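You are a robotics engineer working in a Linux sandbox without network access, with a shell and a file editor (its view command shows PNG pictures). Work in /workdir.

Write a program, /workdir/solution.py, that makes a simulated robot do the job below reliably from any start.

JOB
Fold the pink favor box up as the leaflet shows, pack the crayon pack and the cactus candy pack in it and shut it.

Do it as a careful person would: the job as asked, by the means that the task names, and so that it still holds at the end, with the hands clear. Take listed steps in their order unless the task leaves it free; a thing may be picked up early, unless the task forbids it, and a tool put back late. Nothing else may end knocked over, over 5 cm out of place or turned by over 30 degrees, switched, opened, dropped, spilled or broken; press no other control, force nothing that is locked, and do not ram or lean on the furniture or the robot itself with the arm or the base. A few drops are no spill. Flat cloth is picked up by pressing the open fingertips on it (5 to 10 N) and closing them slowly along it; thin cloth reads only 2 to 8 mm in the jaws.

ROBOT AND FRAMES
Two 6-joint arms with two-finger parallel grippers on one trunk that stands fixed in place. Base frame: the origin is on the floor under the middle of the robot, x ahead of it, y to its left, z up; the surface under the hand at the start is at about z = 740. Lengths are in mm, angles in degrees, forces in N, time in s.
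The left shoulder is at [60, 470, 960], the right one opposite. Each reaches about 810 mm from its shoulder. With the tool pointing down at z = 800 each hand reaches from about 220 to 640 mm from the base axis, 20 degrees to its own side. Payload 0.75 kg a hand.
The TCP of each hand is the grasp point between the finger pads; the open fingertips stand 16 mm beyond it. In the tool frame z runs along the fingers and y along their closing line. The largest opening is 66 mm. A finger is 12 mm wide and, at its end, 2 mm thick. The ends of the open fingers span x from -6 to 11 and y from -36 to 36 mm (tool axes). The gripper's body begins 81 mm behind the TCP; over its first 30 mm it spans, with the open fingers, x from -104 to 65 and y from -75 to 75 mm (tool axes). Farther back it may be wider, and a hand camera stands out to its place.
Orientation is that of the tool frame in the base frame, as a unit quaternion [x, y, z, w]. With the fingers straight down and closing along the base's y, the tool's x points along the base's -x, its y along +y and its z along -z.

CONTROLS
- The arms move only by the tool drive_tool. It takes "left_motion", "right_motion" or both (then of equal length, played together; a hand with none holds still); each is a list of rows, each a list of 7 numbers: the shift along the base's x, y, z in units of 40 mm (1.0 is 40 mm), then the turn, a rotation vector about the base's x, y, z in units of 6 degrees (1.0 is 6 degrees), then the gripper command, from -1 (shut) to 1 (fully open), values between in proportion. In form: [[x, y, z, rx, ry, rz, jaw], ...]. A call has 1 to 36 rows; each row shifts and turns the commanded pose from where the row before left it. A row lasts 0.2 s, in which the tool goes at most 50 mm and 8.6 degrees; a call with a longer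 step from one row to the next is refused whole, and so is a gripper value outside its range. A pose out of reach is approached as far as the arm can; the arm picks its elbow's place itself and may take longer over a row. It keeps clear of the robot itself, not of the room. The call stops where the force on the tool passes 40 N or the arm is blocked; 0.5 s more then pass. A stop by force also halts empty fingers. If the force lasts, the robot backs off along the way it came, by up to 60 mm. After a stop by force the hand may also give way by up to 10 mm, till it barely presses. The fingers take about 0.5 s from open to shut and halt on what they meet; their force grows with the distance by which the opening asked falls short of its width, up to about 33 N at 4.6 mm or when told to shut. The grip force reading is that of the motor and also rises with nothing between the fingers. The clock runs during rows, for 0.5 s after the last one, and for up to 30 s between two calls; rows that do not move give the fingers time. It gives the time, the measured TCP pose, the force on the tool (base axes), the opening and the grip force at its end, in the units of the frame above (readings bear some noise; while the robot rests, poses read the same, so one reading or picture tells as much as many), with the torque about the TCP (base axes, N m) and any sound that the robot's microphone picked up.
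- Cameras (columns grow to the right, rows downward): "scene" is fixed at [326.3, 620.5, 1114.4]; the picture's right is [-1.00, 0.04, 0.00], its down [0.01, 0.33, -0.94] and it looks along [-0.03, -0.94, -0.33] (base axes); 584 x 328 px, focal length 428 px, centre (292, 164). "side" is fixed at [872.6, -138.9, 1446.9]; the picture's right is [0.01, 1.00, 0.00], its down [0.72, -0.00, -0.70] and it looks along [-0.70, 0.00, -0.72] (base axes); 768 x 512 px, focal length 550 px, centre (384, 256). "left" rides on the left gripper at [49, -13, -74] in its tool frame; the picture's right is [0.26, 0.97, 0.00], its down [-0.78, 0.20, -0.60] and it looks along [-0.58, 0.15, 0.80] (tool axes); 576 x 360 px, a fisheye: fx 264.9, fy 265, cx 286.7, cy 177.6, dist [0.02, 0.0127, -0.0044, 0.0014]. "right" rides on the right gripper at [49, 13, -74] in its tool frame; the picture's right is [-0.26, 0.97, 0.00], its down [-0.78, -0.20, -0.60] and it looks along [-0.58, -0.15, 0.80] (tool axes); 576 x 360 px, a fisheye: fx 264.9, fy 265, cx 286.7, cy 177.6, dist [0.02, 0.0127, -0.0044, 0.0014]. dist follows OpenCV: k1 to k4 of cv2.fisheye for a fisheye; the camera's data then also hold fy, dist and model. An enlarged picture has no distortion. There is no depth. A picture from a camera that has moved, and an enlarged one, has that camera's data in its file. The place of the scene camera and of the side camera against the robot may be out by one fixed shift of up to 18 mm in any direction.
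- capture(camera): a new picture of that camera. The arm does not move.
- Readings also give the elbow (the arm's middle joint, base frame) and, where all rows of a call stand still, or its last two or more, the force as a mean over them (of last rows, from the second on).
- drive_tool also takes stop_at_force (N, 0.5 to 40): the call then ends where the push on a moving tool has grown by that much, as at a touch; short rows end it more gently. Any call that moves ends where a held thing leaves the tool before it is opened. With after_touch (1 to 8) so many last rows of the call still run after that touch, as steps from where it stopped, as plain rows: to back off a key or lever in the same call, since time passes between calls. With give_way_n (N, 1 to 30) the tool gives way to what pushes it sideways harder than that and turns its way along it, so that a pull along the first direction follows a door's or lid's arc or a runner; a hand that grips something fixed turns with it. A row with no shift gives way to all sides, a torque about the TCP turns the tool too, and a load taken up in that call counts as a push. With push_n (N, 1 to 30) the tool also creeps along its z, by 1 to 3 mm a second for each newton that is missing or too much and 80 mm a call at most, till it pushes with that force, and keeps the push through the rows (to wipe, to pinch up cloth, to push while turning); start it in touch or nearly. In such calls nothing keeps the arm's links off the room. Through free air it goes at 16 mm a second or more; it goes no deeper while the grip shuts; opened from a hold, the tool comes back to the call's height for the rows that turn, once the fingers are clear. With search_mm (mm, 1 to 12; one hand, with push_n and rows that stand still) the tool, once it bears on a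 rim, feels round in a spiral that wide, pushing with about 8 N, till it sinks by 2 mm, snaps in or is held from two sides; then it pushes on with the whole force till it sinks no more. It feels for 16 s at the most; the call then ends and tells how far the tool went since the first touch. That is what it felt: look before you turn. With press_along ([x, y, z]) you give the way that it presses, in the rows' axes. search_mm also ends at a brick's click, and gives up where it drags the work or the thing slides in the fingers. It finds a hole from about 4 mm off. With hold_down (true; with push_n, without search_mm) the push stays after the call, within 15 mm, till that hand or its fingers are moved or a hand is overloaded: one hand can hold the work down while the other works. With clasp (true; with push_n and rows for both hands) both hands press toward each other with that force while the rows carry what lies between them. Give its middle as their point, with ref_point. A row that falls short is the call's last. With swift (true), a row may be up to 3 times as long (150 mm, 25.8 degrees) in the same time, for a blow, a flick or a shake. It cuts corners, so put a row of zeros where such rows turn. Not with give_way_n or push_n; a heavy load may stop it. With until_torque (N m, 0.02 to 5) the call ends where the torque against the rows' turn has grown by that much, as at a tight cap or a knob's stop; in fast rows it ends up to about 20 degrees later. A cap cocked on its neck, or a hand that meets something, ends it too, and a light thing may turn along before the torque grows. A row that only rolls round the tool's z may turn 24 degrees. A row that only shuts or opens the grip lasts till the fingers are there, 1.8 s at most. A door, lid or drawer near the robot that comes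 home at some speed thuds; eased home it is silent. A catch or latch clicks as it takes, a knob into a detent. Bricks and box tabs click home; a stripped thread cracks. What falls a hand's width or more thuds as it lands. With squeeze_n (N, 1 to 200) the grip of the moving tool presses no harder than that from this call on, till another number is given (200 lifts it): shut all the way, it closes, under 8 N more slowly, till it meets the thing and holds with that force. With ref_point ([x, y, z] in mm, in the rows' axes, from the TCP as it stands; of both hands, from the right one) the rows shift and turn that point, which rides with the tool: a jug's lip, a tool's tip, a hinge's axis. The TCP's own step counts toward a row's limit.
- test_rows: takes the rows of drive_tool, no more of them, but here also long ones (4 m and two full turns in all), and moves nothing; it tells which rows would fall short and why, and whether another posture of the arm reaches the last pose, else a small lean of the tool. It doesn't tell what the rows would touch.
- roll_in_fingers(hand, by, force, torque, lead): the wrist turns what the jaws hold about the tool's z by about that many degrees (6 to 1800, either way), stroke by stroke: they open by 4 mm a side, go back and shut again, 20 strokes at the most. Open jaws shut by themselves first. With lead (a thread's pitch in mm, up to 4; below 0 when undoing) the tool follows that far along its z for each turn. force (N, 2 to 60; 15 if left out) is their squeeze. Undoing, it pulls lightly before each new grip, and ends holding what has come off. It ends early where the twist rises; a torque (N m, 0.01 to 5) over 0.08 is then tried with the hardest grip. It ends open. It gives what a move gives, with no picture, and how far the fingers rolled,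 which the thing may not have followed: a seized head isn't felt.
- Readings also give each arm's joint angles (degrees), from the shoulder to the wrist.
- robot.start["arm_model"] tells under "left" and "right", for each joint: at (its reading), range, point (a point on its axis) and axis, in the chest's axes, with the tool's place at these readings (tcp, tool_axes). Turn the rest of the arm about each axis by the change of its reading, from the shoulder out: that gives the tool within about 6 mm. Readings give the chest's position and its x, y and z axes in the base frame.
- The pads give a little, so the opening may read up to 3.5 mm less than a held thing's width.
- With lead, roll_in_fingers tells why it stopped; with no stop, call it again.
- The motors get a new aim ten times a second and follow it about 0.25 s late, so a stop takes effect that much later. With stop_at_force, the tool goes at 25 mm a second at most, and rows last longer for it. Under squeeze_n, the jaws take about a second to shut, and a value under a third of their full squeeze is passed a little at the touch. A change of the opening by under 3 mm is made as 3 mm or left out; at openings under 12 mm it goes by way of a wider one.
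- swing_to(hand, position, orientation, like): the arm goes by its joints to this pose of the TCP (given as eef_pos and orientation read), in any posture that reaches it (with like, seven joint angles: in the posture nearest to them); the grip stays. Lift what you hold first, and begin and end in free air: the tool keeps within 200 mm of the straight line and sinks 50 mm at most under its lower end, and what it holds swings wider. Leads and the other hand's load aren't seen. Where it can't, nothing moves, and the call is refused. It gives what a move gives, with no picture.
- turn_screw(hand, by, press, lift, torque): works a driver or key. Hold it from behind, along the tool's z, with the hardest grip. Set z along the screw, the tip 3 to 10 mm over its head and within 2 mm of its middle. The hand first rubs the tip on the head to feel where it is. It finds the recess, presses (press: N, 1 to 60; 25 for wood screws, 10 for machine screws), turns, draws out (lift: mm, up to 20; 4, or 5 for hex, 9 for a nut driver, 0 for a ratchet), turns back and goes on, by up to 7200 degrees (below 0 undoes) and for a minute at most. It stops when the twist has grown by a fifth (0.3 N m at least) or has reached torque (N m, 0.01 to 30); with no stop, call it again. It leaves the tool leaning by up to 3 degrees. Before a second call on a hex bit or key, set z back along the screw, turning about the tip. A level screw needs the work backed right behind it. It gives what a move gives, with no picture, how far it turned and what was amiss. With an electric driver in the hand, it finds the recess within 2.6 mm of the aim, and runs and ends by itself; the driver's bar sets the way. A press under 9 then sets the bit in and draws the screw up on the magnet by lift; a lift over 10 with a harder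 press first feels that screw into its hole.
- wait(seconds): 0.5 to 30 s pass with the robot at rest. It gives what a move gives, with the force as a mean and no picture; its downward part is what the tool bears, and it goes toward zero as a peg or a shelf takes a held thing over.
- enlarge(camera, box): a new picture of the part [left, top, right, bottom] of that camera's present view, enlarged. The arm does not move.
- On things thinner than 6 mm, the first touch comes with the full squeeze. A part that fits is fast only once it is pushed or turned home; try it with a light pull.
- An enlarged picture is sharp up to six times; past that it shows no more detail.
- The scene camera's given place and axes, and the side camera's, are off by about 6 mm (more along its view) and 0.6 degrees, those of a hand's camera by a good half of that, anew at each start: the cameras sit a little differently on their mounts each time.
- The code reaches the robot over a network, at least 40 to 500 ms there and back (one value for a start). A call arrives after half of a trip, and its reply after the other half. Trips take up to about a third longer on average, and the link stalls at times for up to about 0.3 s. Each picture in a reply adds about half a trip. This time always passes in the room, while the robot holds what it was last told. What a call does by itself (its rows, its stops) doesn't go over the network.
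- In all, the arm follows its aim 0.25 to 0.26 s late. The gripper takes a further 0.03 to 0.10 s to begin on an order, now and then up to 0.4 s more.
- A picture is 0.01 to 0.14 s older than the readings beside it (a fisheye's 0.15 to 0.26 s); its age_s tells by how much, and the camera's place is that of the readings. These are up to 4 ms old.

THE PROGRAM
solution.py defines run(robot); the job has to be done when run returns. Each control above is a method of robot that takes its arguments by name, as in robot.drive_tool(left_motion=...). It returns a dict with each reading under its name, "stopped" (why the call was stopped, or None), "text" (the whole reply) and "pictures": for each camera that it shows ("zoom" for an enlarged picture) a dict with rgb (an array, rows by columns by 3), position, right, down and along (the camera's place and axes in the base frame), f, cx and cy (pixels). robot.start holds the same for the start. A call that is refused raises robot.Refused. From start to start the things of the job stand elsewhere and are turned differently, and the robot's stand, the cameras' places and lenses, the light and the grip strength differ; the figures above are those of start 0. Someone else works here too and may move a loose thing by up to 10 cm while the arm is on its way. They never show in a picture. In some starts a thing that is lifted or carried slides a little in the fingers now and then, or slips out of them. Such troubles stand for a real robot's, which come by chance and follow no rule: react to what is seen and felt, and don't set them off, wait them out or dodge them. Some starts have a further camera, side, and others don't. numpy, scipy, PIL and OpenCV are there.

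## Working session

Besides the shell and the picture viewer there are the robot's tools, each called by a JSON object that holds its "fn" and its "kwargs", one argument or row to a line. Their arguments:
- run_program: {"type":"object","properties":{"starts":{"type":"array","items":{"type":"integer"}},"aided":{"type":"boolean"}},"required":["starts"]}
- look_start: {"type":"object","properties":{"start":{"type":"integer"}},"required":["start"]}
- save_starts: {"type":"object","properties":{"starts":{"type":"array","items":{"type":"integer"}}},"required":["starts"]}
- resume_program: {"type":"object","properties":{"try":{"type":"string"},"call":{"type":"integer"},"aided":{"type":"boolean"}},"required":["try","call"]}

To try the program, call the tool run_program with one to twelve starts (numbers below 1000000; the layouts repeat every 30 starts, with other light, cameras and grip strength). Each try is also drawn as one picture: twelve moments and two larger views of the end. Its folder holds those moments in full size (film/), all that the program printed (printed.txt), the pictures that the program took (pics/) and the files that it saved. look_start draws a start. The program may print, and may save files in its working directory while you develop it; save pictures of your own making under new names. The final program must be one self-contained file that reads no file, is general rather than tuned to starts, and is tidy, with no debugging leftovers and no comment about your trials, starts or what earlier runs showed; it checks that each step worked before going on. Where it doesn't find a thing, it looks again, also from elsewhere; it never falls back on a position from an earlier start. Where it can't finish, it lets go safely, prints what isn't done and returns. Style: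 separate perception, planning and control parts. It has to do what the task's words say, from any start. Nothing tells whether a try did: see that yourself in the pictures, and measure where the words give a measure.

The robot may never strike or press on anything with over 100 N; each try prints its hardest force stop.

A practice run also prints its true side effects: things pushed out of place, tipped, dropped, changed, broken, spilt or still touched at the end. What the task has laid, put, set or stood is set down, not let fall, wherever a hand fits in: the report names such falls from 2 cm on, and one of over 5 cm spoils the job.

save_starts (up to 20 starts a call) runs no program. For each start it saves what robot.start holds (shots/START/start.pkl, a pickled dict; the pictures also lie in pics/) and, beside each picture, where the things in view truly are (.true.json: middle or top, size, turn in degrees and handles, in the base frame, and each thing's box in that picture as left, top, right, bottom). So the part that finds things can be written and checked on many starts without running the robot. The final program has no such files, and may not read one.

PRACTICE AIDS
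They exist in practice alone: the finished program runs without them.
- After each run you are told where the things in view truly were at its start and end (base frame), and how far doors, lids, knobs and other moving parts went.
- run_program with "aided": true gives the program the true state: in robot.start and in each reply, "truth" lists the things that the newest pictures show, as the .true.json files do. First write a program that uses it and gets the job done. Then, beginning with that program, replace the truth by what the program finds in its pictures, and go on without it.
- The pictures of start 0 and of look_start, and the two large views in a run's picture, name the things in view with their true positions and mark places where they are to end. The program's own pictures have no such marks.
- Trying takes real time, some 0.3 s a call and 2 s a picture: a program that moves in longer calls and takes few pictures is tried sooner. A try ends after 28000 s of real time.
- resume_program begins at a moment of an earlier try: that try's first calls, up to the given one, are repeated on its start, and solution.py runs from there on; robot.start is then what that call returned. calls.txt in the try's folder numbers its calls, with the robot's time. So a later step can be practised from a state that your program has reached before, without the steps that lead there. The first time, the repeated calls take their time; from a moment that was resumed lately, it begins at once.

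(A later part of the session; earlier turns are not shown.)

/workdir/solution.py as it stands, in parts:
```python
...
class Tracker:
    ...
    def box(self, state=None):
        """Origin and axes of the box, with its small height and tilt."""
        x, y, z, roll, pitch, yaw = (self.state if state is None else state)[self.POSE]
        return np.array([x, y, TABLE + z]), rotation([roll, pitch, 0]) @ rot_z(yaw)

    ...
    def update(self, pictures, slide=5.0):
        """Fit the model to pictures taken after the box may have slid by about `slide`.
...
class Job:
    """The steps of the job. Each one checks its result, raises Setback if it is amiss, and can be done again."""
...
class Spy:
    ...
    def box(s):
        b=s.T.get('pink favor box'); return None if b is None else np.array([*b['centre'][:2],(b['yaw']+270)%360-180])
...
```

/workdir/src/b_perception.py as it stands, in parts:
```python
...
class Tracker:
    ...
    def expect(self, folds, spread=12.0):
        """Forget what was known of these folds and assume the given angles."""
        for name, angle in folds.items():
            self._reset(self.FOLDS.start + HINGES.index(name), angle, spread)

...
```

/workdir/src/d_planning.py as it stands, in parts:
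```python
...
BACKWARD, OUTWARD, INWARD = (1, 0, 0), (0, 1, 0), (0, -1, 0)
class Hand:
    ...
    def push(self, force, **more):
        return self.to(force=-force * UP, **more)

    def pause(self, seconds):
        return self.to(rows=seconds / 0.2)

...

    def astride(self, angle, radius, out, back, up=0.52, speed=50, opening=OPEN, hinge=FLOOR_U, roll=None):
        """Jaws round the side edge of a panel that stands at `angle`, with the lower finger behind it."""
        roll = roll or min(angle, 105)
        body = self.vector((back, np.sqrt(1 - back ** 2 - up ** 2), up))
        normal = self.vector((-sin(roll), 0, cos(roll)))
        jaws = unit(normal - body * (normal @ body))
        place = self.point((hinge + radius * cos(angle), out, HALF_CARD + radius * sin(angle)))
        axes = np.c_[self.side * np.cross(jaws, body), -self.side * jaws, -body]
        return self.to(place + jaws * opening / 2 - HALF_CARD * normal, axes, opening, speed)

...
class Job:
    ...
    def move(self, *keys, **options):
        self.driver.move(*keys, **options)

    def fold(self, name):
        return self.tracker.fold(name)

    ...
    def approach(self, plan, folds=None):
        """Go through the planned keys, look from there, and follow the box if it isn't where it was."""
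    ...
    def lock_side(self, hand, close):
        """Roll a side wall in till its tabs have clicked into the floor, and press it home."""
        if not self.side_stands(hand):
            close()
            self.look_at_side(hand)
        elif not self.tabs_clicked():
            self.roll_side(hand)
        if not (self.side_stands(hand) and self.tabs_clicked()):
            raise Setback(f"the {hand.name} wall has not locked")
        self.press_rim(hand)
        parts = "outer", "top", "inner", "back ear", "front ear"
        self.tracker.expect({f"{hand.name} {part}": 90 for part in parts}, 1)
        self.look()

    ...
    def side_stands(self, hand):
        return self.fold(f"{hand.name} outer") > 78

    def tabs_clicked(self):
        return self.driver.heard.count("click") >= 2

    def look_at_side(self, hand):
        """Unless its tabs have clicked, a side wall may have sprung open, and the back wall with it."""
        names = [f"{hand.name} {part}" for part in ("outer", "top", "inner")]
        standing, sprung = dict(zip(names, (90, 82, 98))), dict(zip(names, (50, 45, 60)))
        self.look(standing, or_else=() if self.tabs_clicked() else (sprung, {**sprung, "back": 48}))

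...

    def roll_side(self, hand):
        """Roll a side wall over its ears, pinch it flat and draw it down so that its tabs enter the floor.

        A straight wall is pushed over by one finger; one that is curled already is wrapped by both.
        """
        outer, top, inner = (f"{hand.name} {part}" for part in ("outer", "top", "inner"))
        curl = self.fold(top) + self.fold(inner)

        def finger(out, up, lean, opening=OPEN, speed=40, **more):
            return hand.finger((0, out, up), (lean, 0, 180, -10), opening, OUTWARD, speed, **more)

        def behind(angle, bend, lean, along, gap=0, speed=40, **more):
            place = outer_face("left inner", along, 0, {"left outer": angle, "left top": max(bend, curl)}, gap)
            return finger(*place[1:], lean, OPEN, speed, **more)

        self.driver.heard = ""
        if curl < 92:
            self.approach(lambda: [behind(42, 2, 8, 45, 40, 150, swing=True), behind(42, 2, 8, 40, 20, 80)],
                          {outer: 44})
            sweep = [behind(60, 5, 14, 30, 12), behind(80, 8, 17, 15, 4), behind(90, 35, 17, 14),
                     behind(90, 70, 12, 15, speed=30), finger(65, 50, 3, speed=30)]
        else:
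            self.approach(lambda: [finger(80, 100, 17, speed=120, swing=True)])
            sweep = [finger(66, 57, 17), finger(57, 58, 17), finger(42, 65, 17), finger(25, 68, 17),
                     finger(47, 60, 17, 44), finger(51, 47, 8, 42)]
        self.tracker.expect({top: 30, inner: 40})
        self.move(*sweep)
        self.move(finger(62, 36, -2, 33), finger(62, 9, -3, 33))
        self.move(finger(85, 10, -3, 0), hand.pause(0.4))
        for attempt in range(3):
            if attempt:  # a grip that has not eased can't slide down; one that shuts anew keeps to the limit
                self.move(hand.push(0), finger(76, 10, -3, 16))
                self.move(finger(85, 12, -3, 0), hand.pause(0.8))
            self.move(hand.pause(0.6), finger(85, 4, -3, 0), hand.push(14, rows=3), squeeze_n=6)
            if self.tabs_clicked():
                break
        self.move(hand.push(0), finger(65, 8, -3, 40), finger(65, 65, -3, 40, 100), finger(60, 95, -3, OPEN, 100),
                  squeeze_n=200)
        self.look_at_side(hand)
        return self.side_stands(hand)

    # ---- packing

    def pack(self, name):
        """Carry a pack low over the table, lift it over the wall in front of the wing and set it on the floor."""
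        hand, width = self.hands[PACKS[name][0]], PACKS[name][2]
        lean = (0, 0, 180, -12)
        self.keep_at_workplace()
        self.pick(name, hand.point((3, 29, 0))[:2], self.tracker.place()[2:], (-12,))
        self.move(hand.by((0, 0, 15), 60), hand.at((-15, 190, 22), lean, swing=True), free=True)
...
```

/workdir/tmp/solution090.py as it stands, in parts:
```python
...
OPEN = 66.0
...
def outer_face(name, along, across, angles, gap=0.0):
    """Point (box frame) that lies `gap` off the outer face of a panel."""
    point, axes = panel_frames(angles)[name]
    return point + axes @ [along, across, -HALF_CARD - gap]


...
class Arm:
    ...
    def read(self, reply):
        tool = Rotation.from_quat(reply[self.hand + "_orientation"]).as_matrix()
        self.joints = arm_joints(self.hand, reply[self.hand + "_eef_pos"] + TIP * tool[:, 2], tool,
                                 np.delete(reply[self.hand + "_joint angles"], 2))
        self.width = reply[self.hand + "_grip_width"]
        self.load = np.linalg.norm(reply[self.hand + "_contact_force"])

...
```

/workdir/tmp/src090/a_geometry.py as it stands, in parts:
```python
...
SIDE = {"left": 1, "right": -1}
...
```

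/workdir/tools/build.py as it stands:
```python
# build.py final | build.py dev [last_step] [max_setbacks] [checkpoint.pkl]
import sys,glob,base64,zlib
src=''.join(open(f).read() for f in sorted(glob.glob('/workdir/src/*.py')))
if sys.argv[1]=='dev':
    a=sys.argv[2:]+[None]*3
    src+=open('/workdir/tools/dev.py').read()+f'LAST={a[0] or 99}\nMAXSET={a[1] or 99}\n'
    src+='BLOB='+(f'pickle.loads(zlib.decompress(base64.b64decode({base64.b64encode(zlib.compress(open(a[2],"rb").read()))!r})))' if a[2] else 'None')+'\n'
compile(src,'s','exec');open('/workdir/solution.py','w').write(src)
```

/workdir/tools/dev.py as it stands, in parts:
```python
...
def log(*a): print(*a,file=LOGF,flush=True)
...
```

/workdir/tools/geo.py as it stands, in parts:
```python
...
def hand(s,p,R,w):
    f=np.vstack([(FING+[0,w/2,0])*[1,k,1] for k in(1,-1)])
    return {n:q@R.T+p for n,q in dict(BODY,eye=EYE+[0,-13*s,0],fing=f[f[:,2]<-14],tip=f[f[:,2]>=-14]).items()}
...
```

{"fn": "resume_program", "kwargs": {
  "try": "097_start2400",
  "call": 318,
  "aided": true
}}

```text
start 2400: the program ran to its end; ended at 694 s after 16 calls; force stops 1, the hardest at 40 N; side effects: favor box right roll is still touched; favor box left side is still touched; favor box left inner is still touched; picture: runs/098_start2400/film.png
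truly, at the start (base frame, mm): pink favor box middle [247.0, -71.0, 741.0], turned -92.0 degrees; crayon pack middle [419.0, 97.0, 749.0], turned 40.0 degrees; pink favor box inside top [251.0, -72.0, 743.0], turned -92.0 degrees; cactus candy pack middle [391.0, -376.0, 750.0], turned -105.0 degrees; pink favor box right lid wing middle [411.0, -174.0, 741.0], turned to 0.0 degrees (shut 90.0, open 0.0); pink favor box right back ear middle [326.0, -184.0, 741.0], turned to 0.0 degrees (shut 90.0, open 0.0); pink favor box right inner wall middle [241.0, -248.0, 741.0], turned to 0.0 degrees (shut 90.0, open 0.0); pink favor box right wall top middle [242.0, -218.0, 741.0], turned to 0.0 degrees (shut 90.0, open 0.0); pink favor box right outer wall middle [243.0, -187.0, 741.0], turned to -0.0 degrees (shut 90.0, open 0.0); pink favor box left back ear middle [333.0, 36.0, 741.0], turned to 0.0 degrees (shut 90.0, open 0.0); pink favor box left outer wall middle [250.0, 45.0, 741.0], turned to -0.0 degrees (shut 90.0, open 0.0); pink favor box left wall top middle [251.0, 75.0, 741.0], turned to 0.0 degrees (shut 90.0, open 0.0); pink favor box back wall middle [331.0, -74.0, 741.0], turned to -0.0 degrees (shut 90.0, open 0.0); favor box leaflet middle [664.0, -147.0, 873.0], turned -99.0 degrees; pink favor box left inner wall middle [252.0, 106.0, 741.0], turned to 0.0 degrees (shut 90.0, open 0.0); pink favor box lid middle [413.0, -77.0, 741.0], turned to -0.0 degrees (shut 90.0, open 0.0)
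truly, at the end (base frame, mm): pink favor box middle [373.0, 12.0, 741.0], turned -87.0 degrees; crayon pack middle [500.0, 386.0, 749.0], turned 30.0 degrees; pink favor box inside top [377.0, 12.0, 743.0], turned -87.0 degrees; cactus candy pack middle [391.0, -376.0, 750.0], turned -105.0 degrees; pink favor box left wall top middle [369.0, 96.0, 796.0], turned to 92.2 degrees (shut 90.0, open 0.0); pink favor box right wall top middle [377.0, -78.0, 797.0], turned to 87.7 degrees (shut 90.0, open 0.0); pink favor box right inner wall middle [376.0, -48.0, 791.0], turned to 19.8 degrees (shut 90.0, open 0.0); pink favor box left inner wall middle [369.0, 93.0, 769.0], turned to 88.3 degrees (shut 90.0, open 0.0); pink favor box left outer wall middle [369.0, 100.0, 769.0], turned to 90.4 degrees (shut 90.0, open 0.0); pink favor box left front ear middle [336.0, 95.0, 768.0], turned to 90.0 degrees (shut 90.0, open 0.0); pink favor box right outer wall middle [377.0, -79.0, 769.0], turned to 85.2 degrees (shut 90.0, open 0.0); pink favor box left back ear middle [401.0, 98.0, 768.0], turned to 90.0 degrees (shut 90.0, open 0.0); pink favor box right front ear middle [344.0, -74.0, 768.0], turned to 92.5 degrees (shut 90.0, open 0.0); pink favor box right back ear middle [410.0, -64.0, 768.0], turned to 108.3 degrees (shut 90.0, open 0.0); pink favor box right lid wing middle [436.0, -83.0, 853.0], turned to 4.4 degrees (shut 90.0, open 0.0); pink favor box left lid wing middle [428.0, 111.0, 853.0], turned to 0.1 degrees (shut 90.0, open 0.0)
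truly, parts that move: pink favor box right lid wing turns from 90 (shut) to 0 (open) degrees: 0 at the start, 0 to 45.8 on the way, 4.4 at the end; pink favor box right back ear turns from 90 (shut) to 0 (open) degrees: 0 at the start, 0 to 172 on the way, 108.3 at the end; pink favor box right inner wall turns from 90 (shut) to 0 (open) degrees: 0 at the start, 0 to 57.3 on the way, 19.8 at the end; pink favor box right wall top turns from 90 (shut) to 0 (open) degrees: 0 at the start, 0 to 98.5 on the way, 87.7 at the end; pink favor box right outer wall turns from 90 (shut) to 0 (open) degrees: -0 at the start, -0 to 90.8 on the way, 85.2 at the end; pink favor box left back ear turns from 90 (shut) to 0 (open) degrees: 0 at the start, 0 to 172 on the way, 90 at the end; pink favor box left outer wall turns from 90 (shut) to 0 (open) degrees: -0 at the start, -0 to 90.6 on the way, 90.4 at the end; pink favor box left wall top turns from 90 (shut) to 0 (open) degrees: 0 at the start, 0 to 97.9 on the way, 92.2 at the end
9 lock_side stopped in row 7 (right hand): the force on the tool passed
```

```bash
cd /workdir && grep -E "^#.*(roll_side|press_rim)|!!|SETBACK|END|^==" runs/098_start2400/log.txt | cut -c1-120 | head -50; python3 tools/build.py dev 8 0 runs/097_start2424/ck235.pkl
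```

```text
== 9 lock_side call 318 t=662 real=1070
#327 roll_side+17 r -1,154,84 e-2,1,0 | 
#332 roll_side+17 r 2,149,86 e1,-3,1 | 
#333 roll_side+26 r 1,97,55 e0,-1,7 | rfe=102 rbe=96 ro=66 rt=72 ri=43
  !! {'stopped': 'stopped in row 7 (right hand): the force on the tool passed its limit at 40 N (the readings are from a
#334 roll_side+27 r 3,69,57 e0,0,0 | rfe=93 rbe=108 ro=85 rt=88 ri=19 box=373,12,3
  SETBACK stopped in row 7 (right hand): the force on the tool passed its limit at 40 N (the reading
END t=694 real=1130 
```

```bash
cd /workdir
python3 - <<'E'
def sub(f,a,b):
    s=open(f).read(); assert s.count(a)==1,(a,s.count(a)); open(f,'w').write(s.replace(a,b))
D='src/d_planning.py'
s=open(D).read()
a=s.index('    def roll_side(self, hand):'); b=s.index('    # ---- packing')
s=s[:a]+'''    def roll_side(self, hand):
        """Roll a side wall over its ears and pinch it; returns whether it then stands.

        A straight wall is pushed over by one finger; one that is creased already needs the other one behind it.
        """
        outer, top, inner = (f"{hand.name} {part}" for part in ("outer", "top", "inner"))
        curl, finger = self.fold(top) + self.fold(inner), hand.across_side

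        def behind(angle, bend, lean, along, gap=0, speed=40, **more):
            place = outer_face("left inner", along, 0, {"left outer": angle, "left top": max(bend, curl)}, gap)
            return finger(*place[1:], lean, OPEN, speed, **more)

        self.driver.heard = ""
        self.approach(lambda: [behind(42, 2, 8, 45, 40, 150, swing=True), behind(42, 2, 8, 40, 20, 80)], {outer: 44})
        self.tracker.expect({top: 30, inner: 40})
        if curl < 30:
            self.move(behind(60, 5, 14, 30, 12), behind(80, 8, 17, 15, 4), behind(90, 35, 17, 14),
                      behind(90, 70, 12, 15, speed=30), finger(65, 50, 3, speed=30))
        else:
            self.move(finger(98, 55, 17), finger(86, 45, 17, 56), finger(84, 44, 17, 40), finger(74, 47, 17, 35),
                      finger(63, 48, 10, 32))
        self.pinch_side(hand)
        return self.side_stands(hand)

    def pinch_side(self, hand):
        """Pinch a side wall flat, and draw it down with a light grip so that its tabs enter the floor."""
        finger = hand.across_side
        self.move(finger(62, 36, -2, 33), finger(62, 9, -3, 33))
        self.move(finger(85, 10, -3, 0), hand.pause(0.4))
        for attempt in range(3):
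            if attempt:  # a grip that has not eased can't slide down; one that shuts anew keeps to the limit
                self.move(hand.push(0), finger(76, 10, -3, 16))
                self.move(finger(85, 12, -3, 0), hand.pause(0.8))
            self.move(hand.pause(0.6), finger(85, 4, -3, 0), hand.push(14, rows=3), squeeze_n=6)
            if self.tabs_clicked():
                break
        self.move(hand.push(0), finger(65, 8, -3, 40), finger(65, 65, -3, 40, 100), finger(60, 95, -3, OPEN, 100),
                  squeeze_n=200)
        self.look_at_side(hand)

'''+s[b:]
open(D,'w').write(s)
sub(D,'''        elif not self.tabs_clicked():
            self.roll_side(hand)
''','''        elif not self.tabs_clicked():
            self.approach(lambda: [hand.across_side(52, 90, -2, speed=150, swing=True)])
            self.pinch_side(hand)
''')
sub(D,'''    def astride(self,''','''    def across_side(self, out, up, lean, opening=OPEN, speed=40, **more):
        """Jaws across the middle of the side wall, with the inner fingertip at this place."""
        return self.finger((0, out, up), (lean, 0, 180, -10), opening, OUTWARD, speed, **more)

    def astride(self,''')
E
python3 tools/build.py dev 9 0 runs/097_start2400/ck318.pkl
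cat > tmp/rl.sh <<'E'
grep -E "^#.*(roll_side|pinch_side|press_rim\+4)|!!|SETBACK|END|^==|Error" runs/$1_*/log.txt | cut -c1-110 | head -${2:-24}
E
```

```text
(no output)
```

{"fn": "resume_program", "kwargs": {
  "try": "097_start2400",
  "call": 318,
  "aided": true
}}

```text
start 2400: the program ran to its end; ended at 694 s after 16 calls; force stops 1, the hardest at 40 N; side effects: favor box right inner is still touched; favor box left side is still touched; favor box left inner is still touched; picture: runs/099_start2400/film.png
truly, at the start (base frame, mm): pink favor box middle [247.0, -71.0, 741.0], turned -92.0 degrees; crayon pack middle [419.0, 97.0, 749.0], turned 40.0 degrees; pink favor box inside top [251.0, -72.0, 743.0], turned -92.0 degrees; cactus candy pack middle [391.0, -376.0, 750.0], turned -105.0 degrees; pink favor box right lid wing middle [411.0, -174.0, 741.0], turned to 0.0 degrees (shut 90.0, open 0.0); pink favor box right back ear middle [326.0, -184.0, 741.0], turned to 0.0 degrees (shut 90.0, open 0.0); pink favor box right inner wall middle [241.0, -248.0, 741.0], turned to 0.0 degrees (shut 90.0, open 0.0); pink favor box right wall top middle [242.0, -218.0, 741.0], turned to 0.0 degrees (shut 90.0, open 0.0); pink favor box right outer wall middle [243.0, -187.0, 741.0], turned to -0.0 degrees (shut 90.0, open 0.0); pink favor box left back ear middle [333.0, 36.0, 741.0], turned to 0.0 degrees (shut 90.0, open 0.0); pink favor box left outer wall middle [250.0, 45.0, 741.0], turned to -0.0 degrees (shut 90.0, open 0.0); pink favor box left wall top middle [251.0, 75.0, 741.0], turned to 0.0 degrees (shut 90.0, open 0.0); pink favor box back wall middle [331.0, -74.0, 741.0], turned to -0.0 degrees (shut 90.0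, open 0.0); favor box leaflet middle [664.0, -147.0, 873.0], turned -99.0 degrees; pink favor box left inner wall middle [252.0, 106.0, 741.0], turned to 0.0 degrees (shut 90.0, open 0.0); pink favor box lid middle [413.0, -77.0, 741.0], turned to -0.0 degrees (shut 90.0, open 0.0)
truly, at the end (base frame, mm): pink favor box middle [374.0, 12.0, 741.0], turned -86.0 degrees; pink favor box inside top [378.0, 12.0, 743.0], turned -86.0 degrees; cactus candy pack middle [391.0, -376.0, 750.0], turned -105.0 degrees; pink favor box left wall top middle [369.0, 96.0, 796.0], turned to 91.9 degrees (shut 90.0, open 0.0); pink favor box right wall top middle [380.0, -73.0, 798.0], turned to 68.9 degrees (shut 90.0, open 0.0); pink favor box right inner wall middle [378.0, -44.0, 793.0], turned to 33.5 degrees (shut 90.0, open 0.0); pink favor box left inner wall middle [369.0, 93.0, 769.0], turned to 88.6 degrees (shut 90.0, open 0.0); pink favor box left outer wall middle [369.0, 100.0, 769.0], turned to 90.4 degrees (shut 90.0, open 0.0); pink favor box right outer wall middle [380.0, -76.0, 769.0], turned to 90.0 degrees (shut 90.0, open 0.0); pink favor box left back ear middle [401.0, 98.0, 768.0], turned to 90.0 degrees (shut 90.0, open 0.0); pink favor box right back ear middle [412.0, -65.0, 768.0], turned to 103.5 degrees (shut 90.0, open 0.0); pink favor box right front ear middle [331.0, -53.0, 767.0], turned to 159.6 degrees (shut 90.0, open 0.0); pink favor box right lid wing middle [439.0, -81.0, 853.0], turned to 4.4 degrees (shut 90.0, open 0.0); pink favor box left lid wing middle [428.0, 112.0, 853.0], turned to 0.1 degrees (shut 90.0, open 0.0); pink favor box front wall middle [318.0, 8.0, 769.0], turned to 91.4 degrees (shut 90.0, open 0.0); pink favor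 box back wall middle [431.0, 15.0, 769.0], turned to 88.7 degrees (shut 90.0, open 0.0)
truly, parts that move: pink favor box right lid wing turns from 90 (shut) to 0 (open) degrees: 0 at the start, 0 to 4.4 on the way, 4.4 at the end; pink favor box right back ear turns from 90 (shut) to 0 (open) degrees: 0 at the start, 0 to 103.6 on the way, 103.5 at the end; pink favor box right inner wall turns from 90 (shut) to 0 (open) degrees: 0 at the start, 0 to 33.5 on the way, 33.5 at the end; pink favor box right wall top turns from 90 (shut) to 0 (open) degrees: 0 at the start, 0 to 76.8 on the way, 68.9 at the end; pink favor box right outer wall turns from 90 (shut) to 0 (open) degrees: -0 at the start, -0 to 90 on the way, 90 at the end; pink favor box left back ear turns from 90 (shut) to 0 (open) degrees: 0 at the start, 0 to 90 on the way, 90 at the end; pink favor box left outer wall turns from 90 (shut) to 0 (open) degrees: -0 at the start, -0 to 90.4 on the way, 90.4 at the end; pink favor box left wall top turns from 90 (shut) to 0 (open) degrees: 0 at the start, 0 to 92.2 on the way, 91.9 at the end
9 lock_side stopped in row 6 (right hand): the force on the tool passed
```

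```bash
cd /workdir && sh tmp/rl.sh 099
```

```text
== 9 lock_side call 318 t=662 real=1
#327 roll_side+13 r -1,154,85 e-2,1,0 | 
#332 roll_side+13 r 1,152,86 e0,0,1 | 
#333 roll_side+19 r 4,79,54 e3,1,8 | rfe=152 rbe=104 ro=82 rt=77 box=374,11,4
  !! {'stopped': 'stopped in row 6 (right hand): the force on the tool passed its limit at 40 N (the readings 
#334 pinch_side+3 r 5,70,55 e0,0,0 | F=91 rfe=160 ro=90 rt=69 ri=34
  SETBACK stopped in row 6 (right hand): the force on the tool passed its limit at 40 N (the reading
END t=694 real=59 
```

```bash
cd /workdir
python3 - <<'E'
def sub(f,a,b):
    s=open(f).read(); assert s.count(a)==1,(a,s.count(a)); open(f,'w').write(s.replace(a,b))
sub('src/d_planning.py','''            self.move(finger(98, 55, 17), finger(86, 45, 17, 56), finger(84, 44, 17, 40), finger(74, 47, 17, 35),
                      finger(63, 48, 10, 32))
''','''            self.move(finger(98, 72, 18), finger(73, 59, 18), finger(68, 59, 18, 60), finger(62, 61, 18, 52),
                      finger(57, 62, 18, 40), finger(58, 59, 17, 33), finger(60, 48, 6, 32))
''')
E
python3 tools/build.py dev 9 0 runs/097_start2400/ck318.pkl
```

```text
(no output)
```

{"fn": "resume_program", "kwargs": {
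  "try": "097_start2400",
  "call": 318,
  "aided": true
}}

```text
start 2400: the program ran to its end; ended at 726 s after 33 calls; force stops 0; side effects: none; picture: runs/100_start2400/film.png
truly, at the start (base frame, mm): pink favor box middle [247.0, -71.0, 741.0], turned -92.0 degrees; crayon pack middle [419.0, 97.0, 749.0], turned 40.0 degrees; pink favor box inside top [251.0, -72.0, 743.0], turned -92.0 degrees; cactus candy pack middle [391.0, -376.0, 750.0], turned -105.0 degrees; pink favor box right lid wing middle [411.0, -174.0, 741.0], turned to 0.0 degrees (shut 90.0, open 0.0); pink favor box right back ear middle [326.0, -184.0, 741.0], turned to 0.0 degrees (shut 90.0, open 0.0); pink favor box right inner wall middle [241.0, -248.0, 741.0], turned to 0.0 degrees (shut 90.0, open 0.0); pink favor box right wall top middle [242.0, -218.0, 741.0], turned to 0.0 degrees (shut 90.0, open 0.0); pink favor box right outer wall middle [243.0, -187.0, 741.0], turned to -0.0 degrees (shut 90.0, open 0.0); pink favor box left back ear middle [333.0, 36.0, 741.0], turned to 0.0 degrees (shut 90.0, open 0.0); pink favor box left outer wall middle [250.0, 45.0, 741.0], turned to -0.0 degrees (shut 90.0, open 0.0); pink favor box left wall top middle [251.0, 75.0, 741.0], turned to 0.0 degrees (shut 90.0, open 0.0); pink favor box back wall middle [331.0, -74.0, 741.0], turned to -0.0 degrees (shut 90.0, open 0.0); favor box leaflet middle [664.0, -147.0, 873.0], turned -99.0 degrees; pink favor box left inner wall middle [252.0, 106.0, 741.0], turned to 0.0 degrees (shut 90.0, open 0.0); pink favor box lid middle [413.0, -77.0, 741.0], turned to -0.0 degrees (shut 90.0, open 0.0)
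truly, at the end (base frame, mm): pink favor box middle [372.0, 8.0, 742.0], turned -88.0 degrees; crayon pack middle [500.0, 386.0, 749.0], turned 30.0 degrees; pink favor box inside top [376.0, 8.0, 743.0], turned -88.0 degrees; cactus candy pack middle [391.0, -376.0, 750.0], turned -105.0 degrees; pink favor box left lid wing middle [427.0, 107.0, 853.0], turned to 0.1 degrees (shut 90.0, open 0.0); pink favor box right lid wing middle [433.0, -87.0, 853.0], turned to 4.4 degrees (shut 90.0, open 0.0); pink favor box right wall top middle [375.0, -77.0, 796.0], turned to 95.0 degrees (shut 90.0, open 0.0); pink favor box left wall top middle [368.0, 93.0, 796.0], turned to 90.8 degrees (shut 90.0, open 0.0); pink favor box right outer wall middle [375.0, -80.0, 769.0], turned to 89.5 degrees (shut 90.0, open 0.0); pink favor box left outer wall middle [368.0, 97.0, 769.0], turned to 89.5 degrees (shut 90.0, open 0.0); pink favor box right front ear middle [343.0, -78.0, 768.0], turned to 89.5 degrees (shut 90.0, open 0.0); pink favor box right inner wall middle [375.0, -74.0, 769.0], turned to 85.5 degrees (shut 90.0, open 0.0); pink favor box left inner wall middle [368.0, 89.0, 769.0], turned to 88.5 degrees (shut 90.0, open 0.0); pink favor box left front ear middle [336.0, 92.0, 768.0], turned to 89.5 degrees (shut 90.0, open 0.0); pink favor box right back ear middle [407.0, -76.0, 768.0], turned to 89.5 degrees (shut 90.0, open 0.0); pink favor box lid middle [431.0, 10.0, 851.0], turned to -1.3 degrees (shut 90.0, open 0.0)
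truly, parts that move: pink favor box right lid wing turns from 90 (shut) to 0 (open) degrees: 0 at the start, 0 to 4.4 on the way, 4.4 at the end; pink favor box right back ear turns from 90 (shut) to 0 (open) degrees: 0 at the start, 0 to 89.8 on the way, 89.5 at the end; pink favor box right inner wall turns from 90 (shut) to 0 (open) degrees: 0 at the start, 0 to 108.6 on the way, 85.5 at the end; pink favor box right wall top turns from 90 (shut) to 0 (open) degrees: 0 at the start, 0 to 98.2 on the way, 95 at the end; pink favor box right outer wall turns from 90 (shut) to 0 (open) degrees: -0 at the start, -0 to 90.3 on the way, 89.5 at the end; pink favor box left back ear turns from 90 (shut) to 0 (open) degrees: 0 at the start, 0 to 90 on the way, 89.5 at the end; pink favor box left outer wall turns from 90 (shut) to 0 (open) degrees: -0 at the start, -0 to 90.4 on the way, 89.5 at the end; pink favor box left wall top turns from 90 (shut) to 0 (open) degrees: 0 at the start, 0 to 92.2 on the way, 90.8 at the end
```

```bash
cd /workdir && sh tmp/rl.sh 100
```

```text
== 9 lock_side call 318 t=662 real=1
#327 roll_side+13 r -1,154,84 e-2,1,0 | 
#332 roll_side+13 r 3,149,85 e2,-3,0 | 
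#333 roll_side+19 r 0,77,49 e0,1,2 | ro=84 rt=80 ri=37
#334 pinch_side+3 r -1,76,14 e-1,-2,4 | ro=89 rt=98 ri=59
#335 pinch_side+4 r 1,83,14 e1,-2,4 w8.7/21 | rt=72 ri=109
  !! {'heard': 'click, click'}
#336 pinch_side+9 r -2,84,4 e-2,-1,0 w9.6/5 | rt=80 ri=100
#337 pinch_side+12 r -2,95,94 e-2,2,-3 | 
#347 press_rim+4 r -13,75,57 e-3,-2,-2 F9,-12,24 | rt=95 ri=86
== 10 pack call 351 t=725 real=113
END t=725 real=113 
```

```bash
cd /workdir; rm -rf tmp/src100; cp -r src tmp/src100
cat > tmp/fault4.py <<'E'

_pinch,_roll,_init1=Job.pinch_side,Job.roll_side,Job.__init__
PLAN={387:('sprung','unlocked'),339:('swept','unlocked'),247:('unlocked','swept'),374:('sprung','swept'),315:('unlocked','sprung'),281:('swept','unlocked')}
MODES={}
def finit(job,robot):
    _init1(job,robot); x=robot.box()[0]; MODES.update(zip(SIDE,PLAN[min(PLAN,key=lambda k:abs(k-x))]))
def fpinch(job,hand):
    mode=MODES.pop(hand.name,None)
    if not mode: return _pinch(job,hand)
    log('  INJECT',hand.name,mode); f=hand.across_side
    if mode=='swept': return job.move(f(65,95,3))
    job.move(f(62,36,-2,33),f(62,9,-3,33))
    if mode=='unlocked': job.move(f(85,10,-3,0),hand.pause(1)); job.move(f(85,4,-3,0),hand.push(8,rows=3))
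    job.move(hand.push(0),f(65,8,-3,40),f(65,65,-3,40,100),f(60,95,-3,OPEN,100))
def froll(job,hand):
    first=hand.name in MODES; r=_roll(job,hand)
    if not first: return r
    job.tracker.expect({hand.name+' outer':90},1); job.tracker.expect({hand.name+' top':82,hand.name+' inner':98})
    return True
Job.__init__,Job.pinch_side,Job.roll_side=finit,fpinch,froll
E
python3 tools/build.py dev 9 3; cat tmp/fault4.py >> solution.py; grep -n "^SIDE" src/a_geometry.py
```

```text
20:SIDE = {"left": 1, "right": -1}
```

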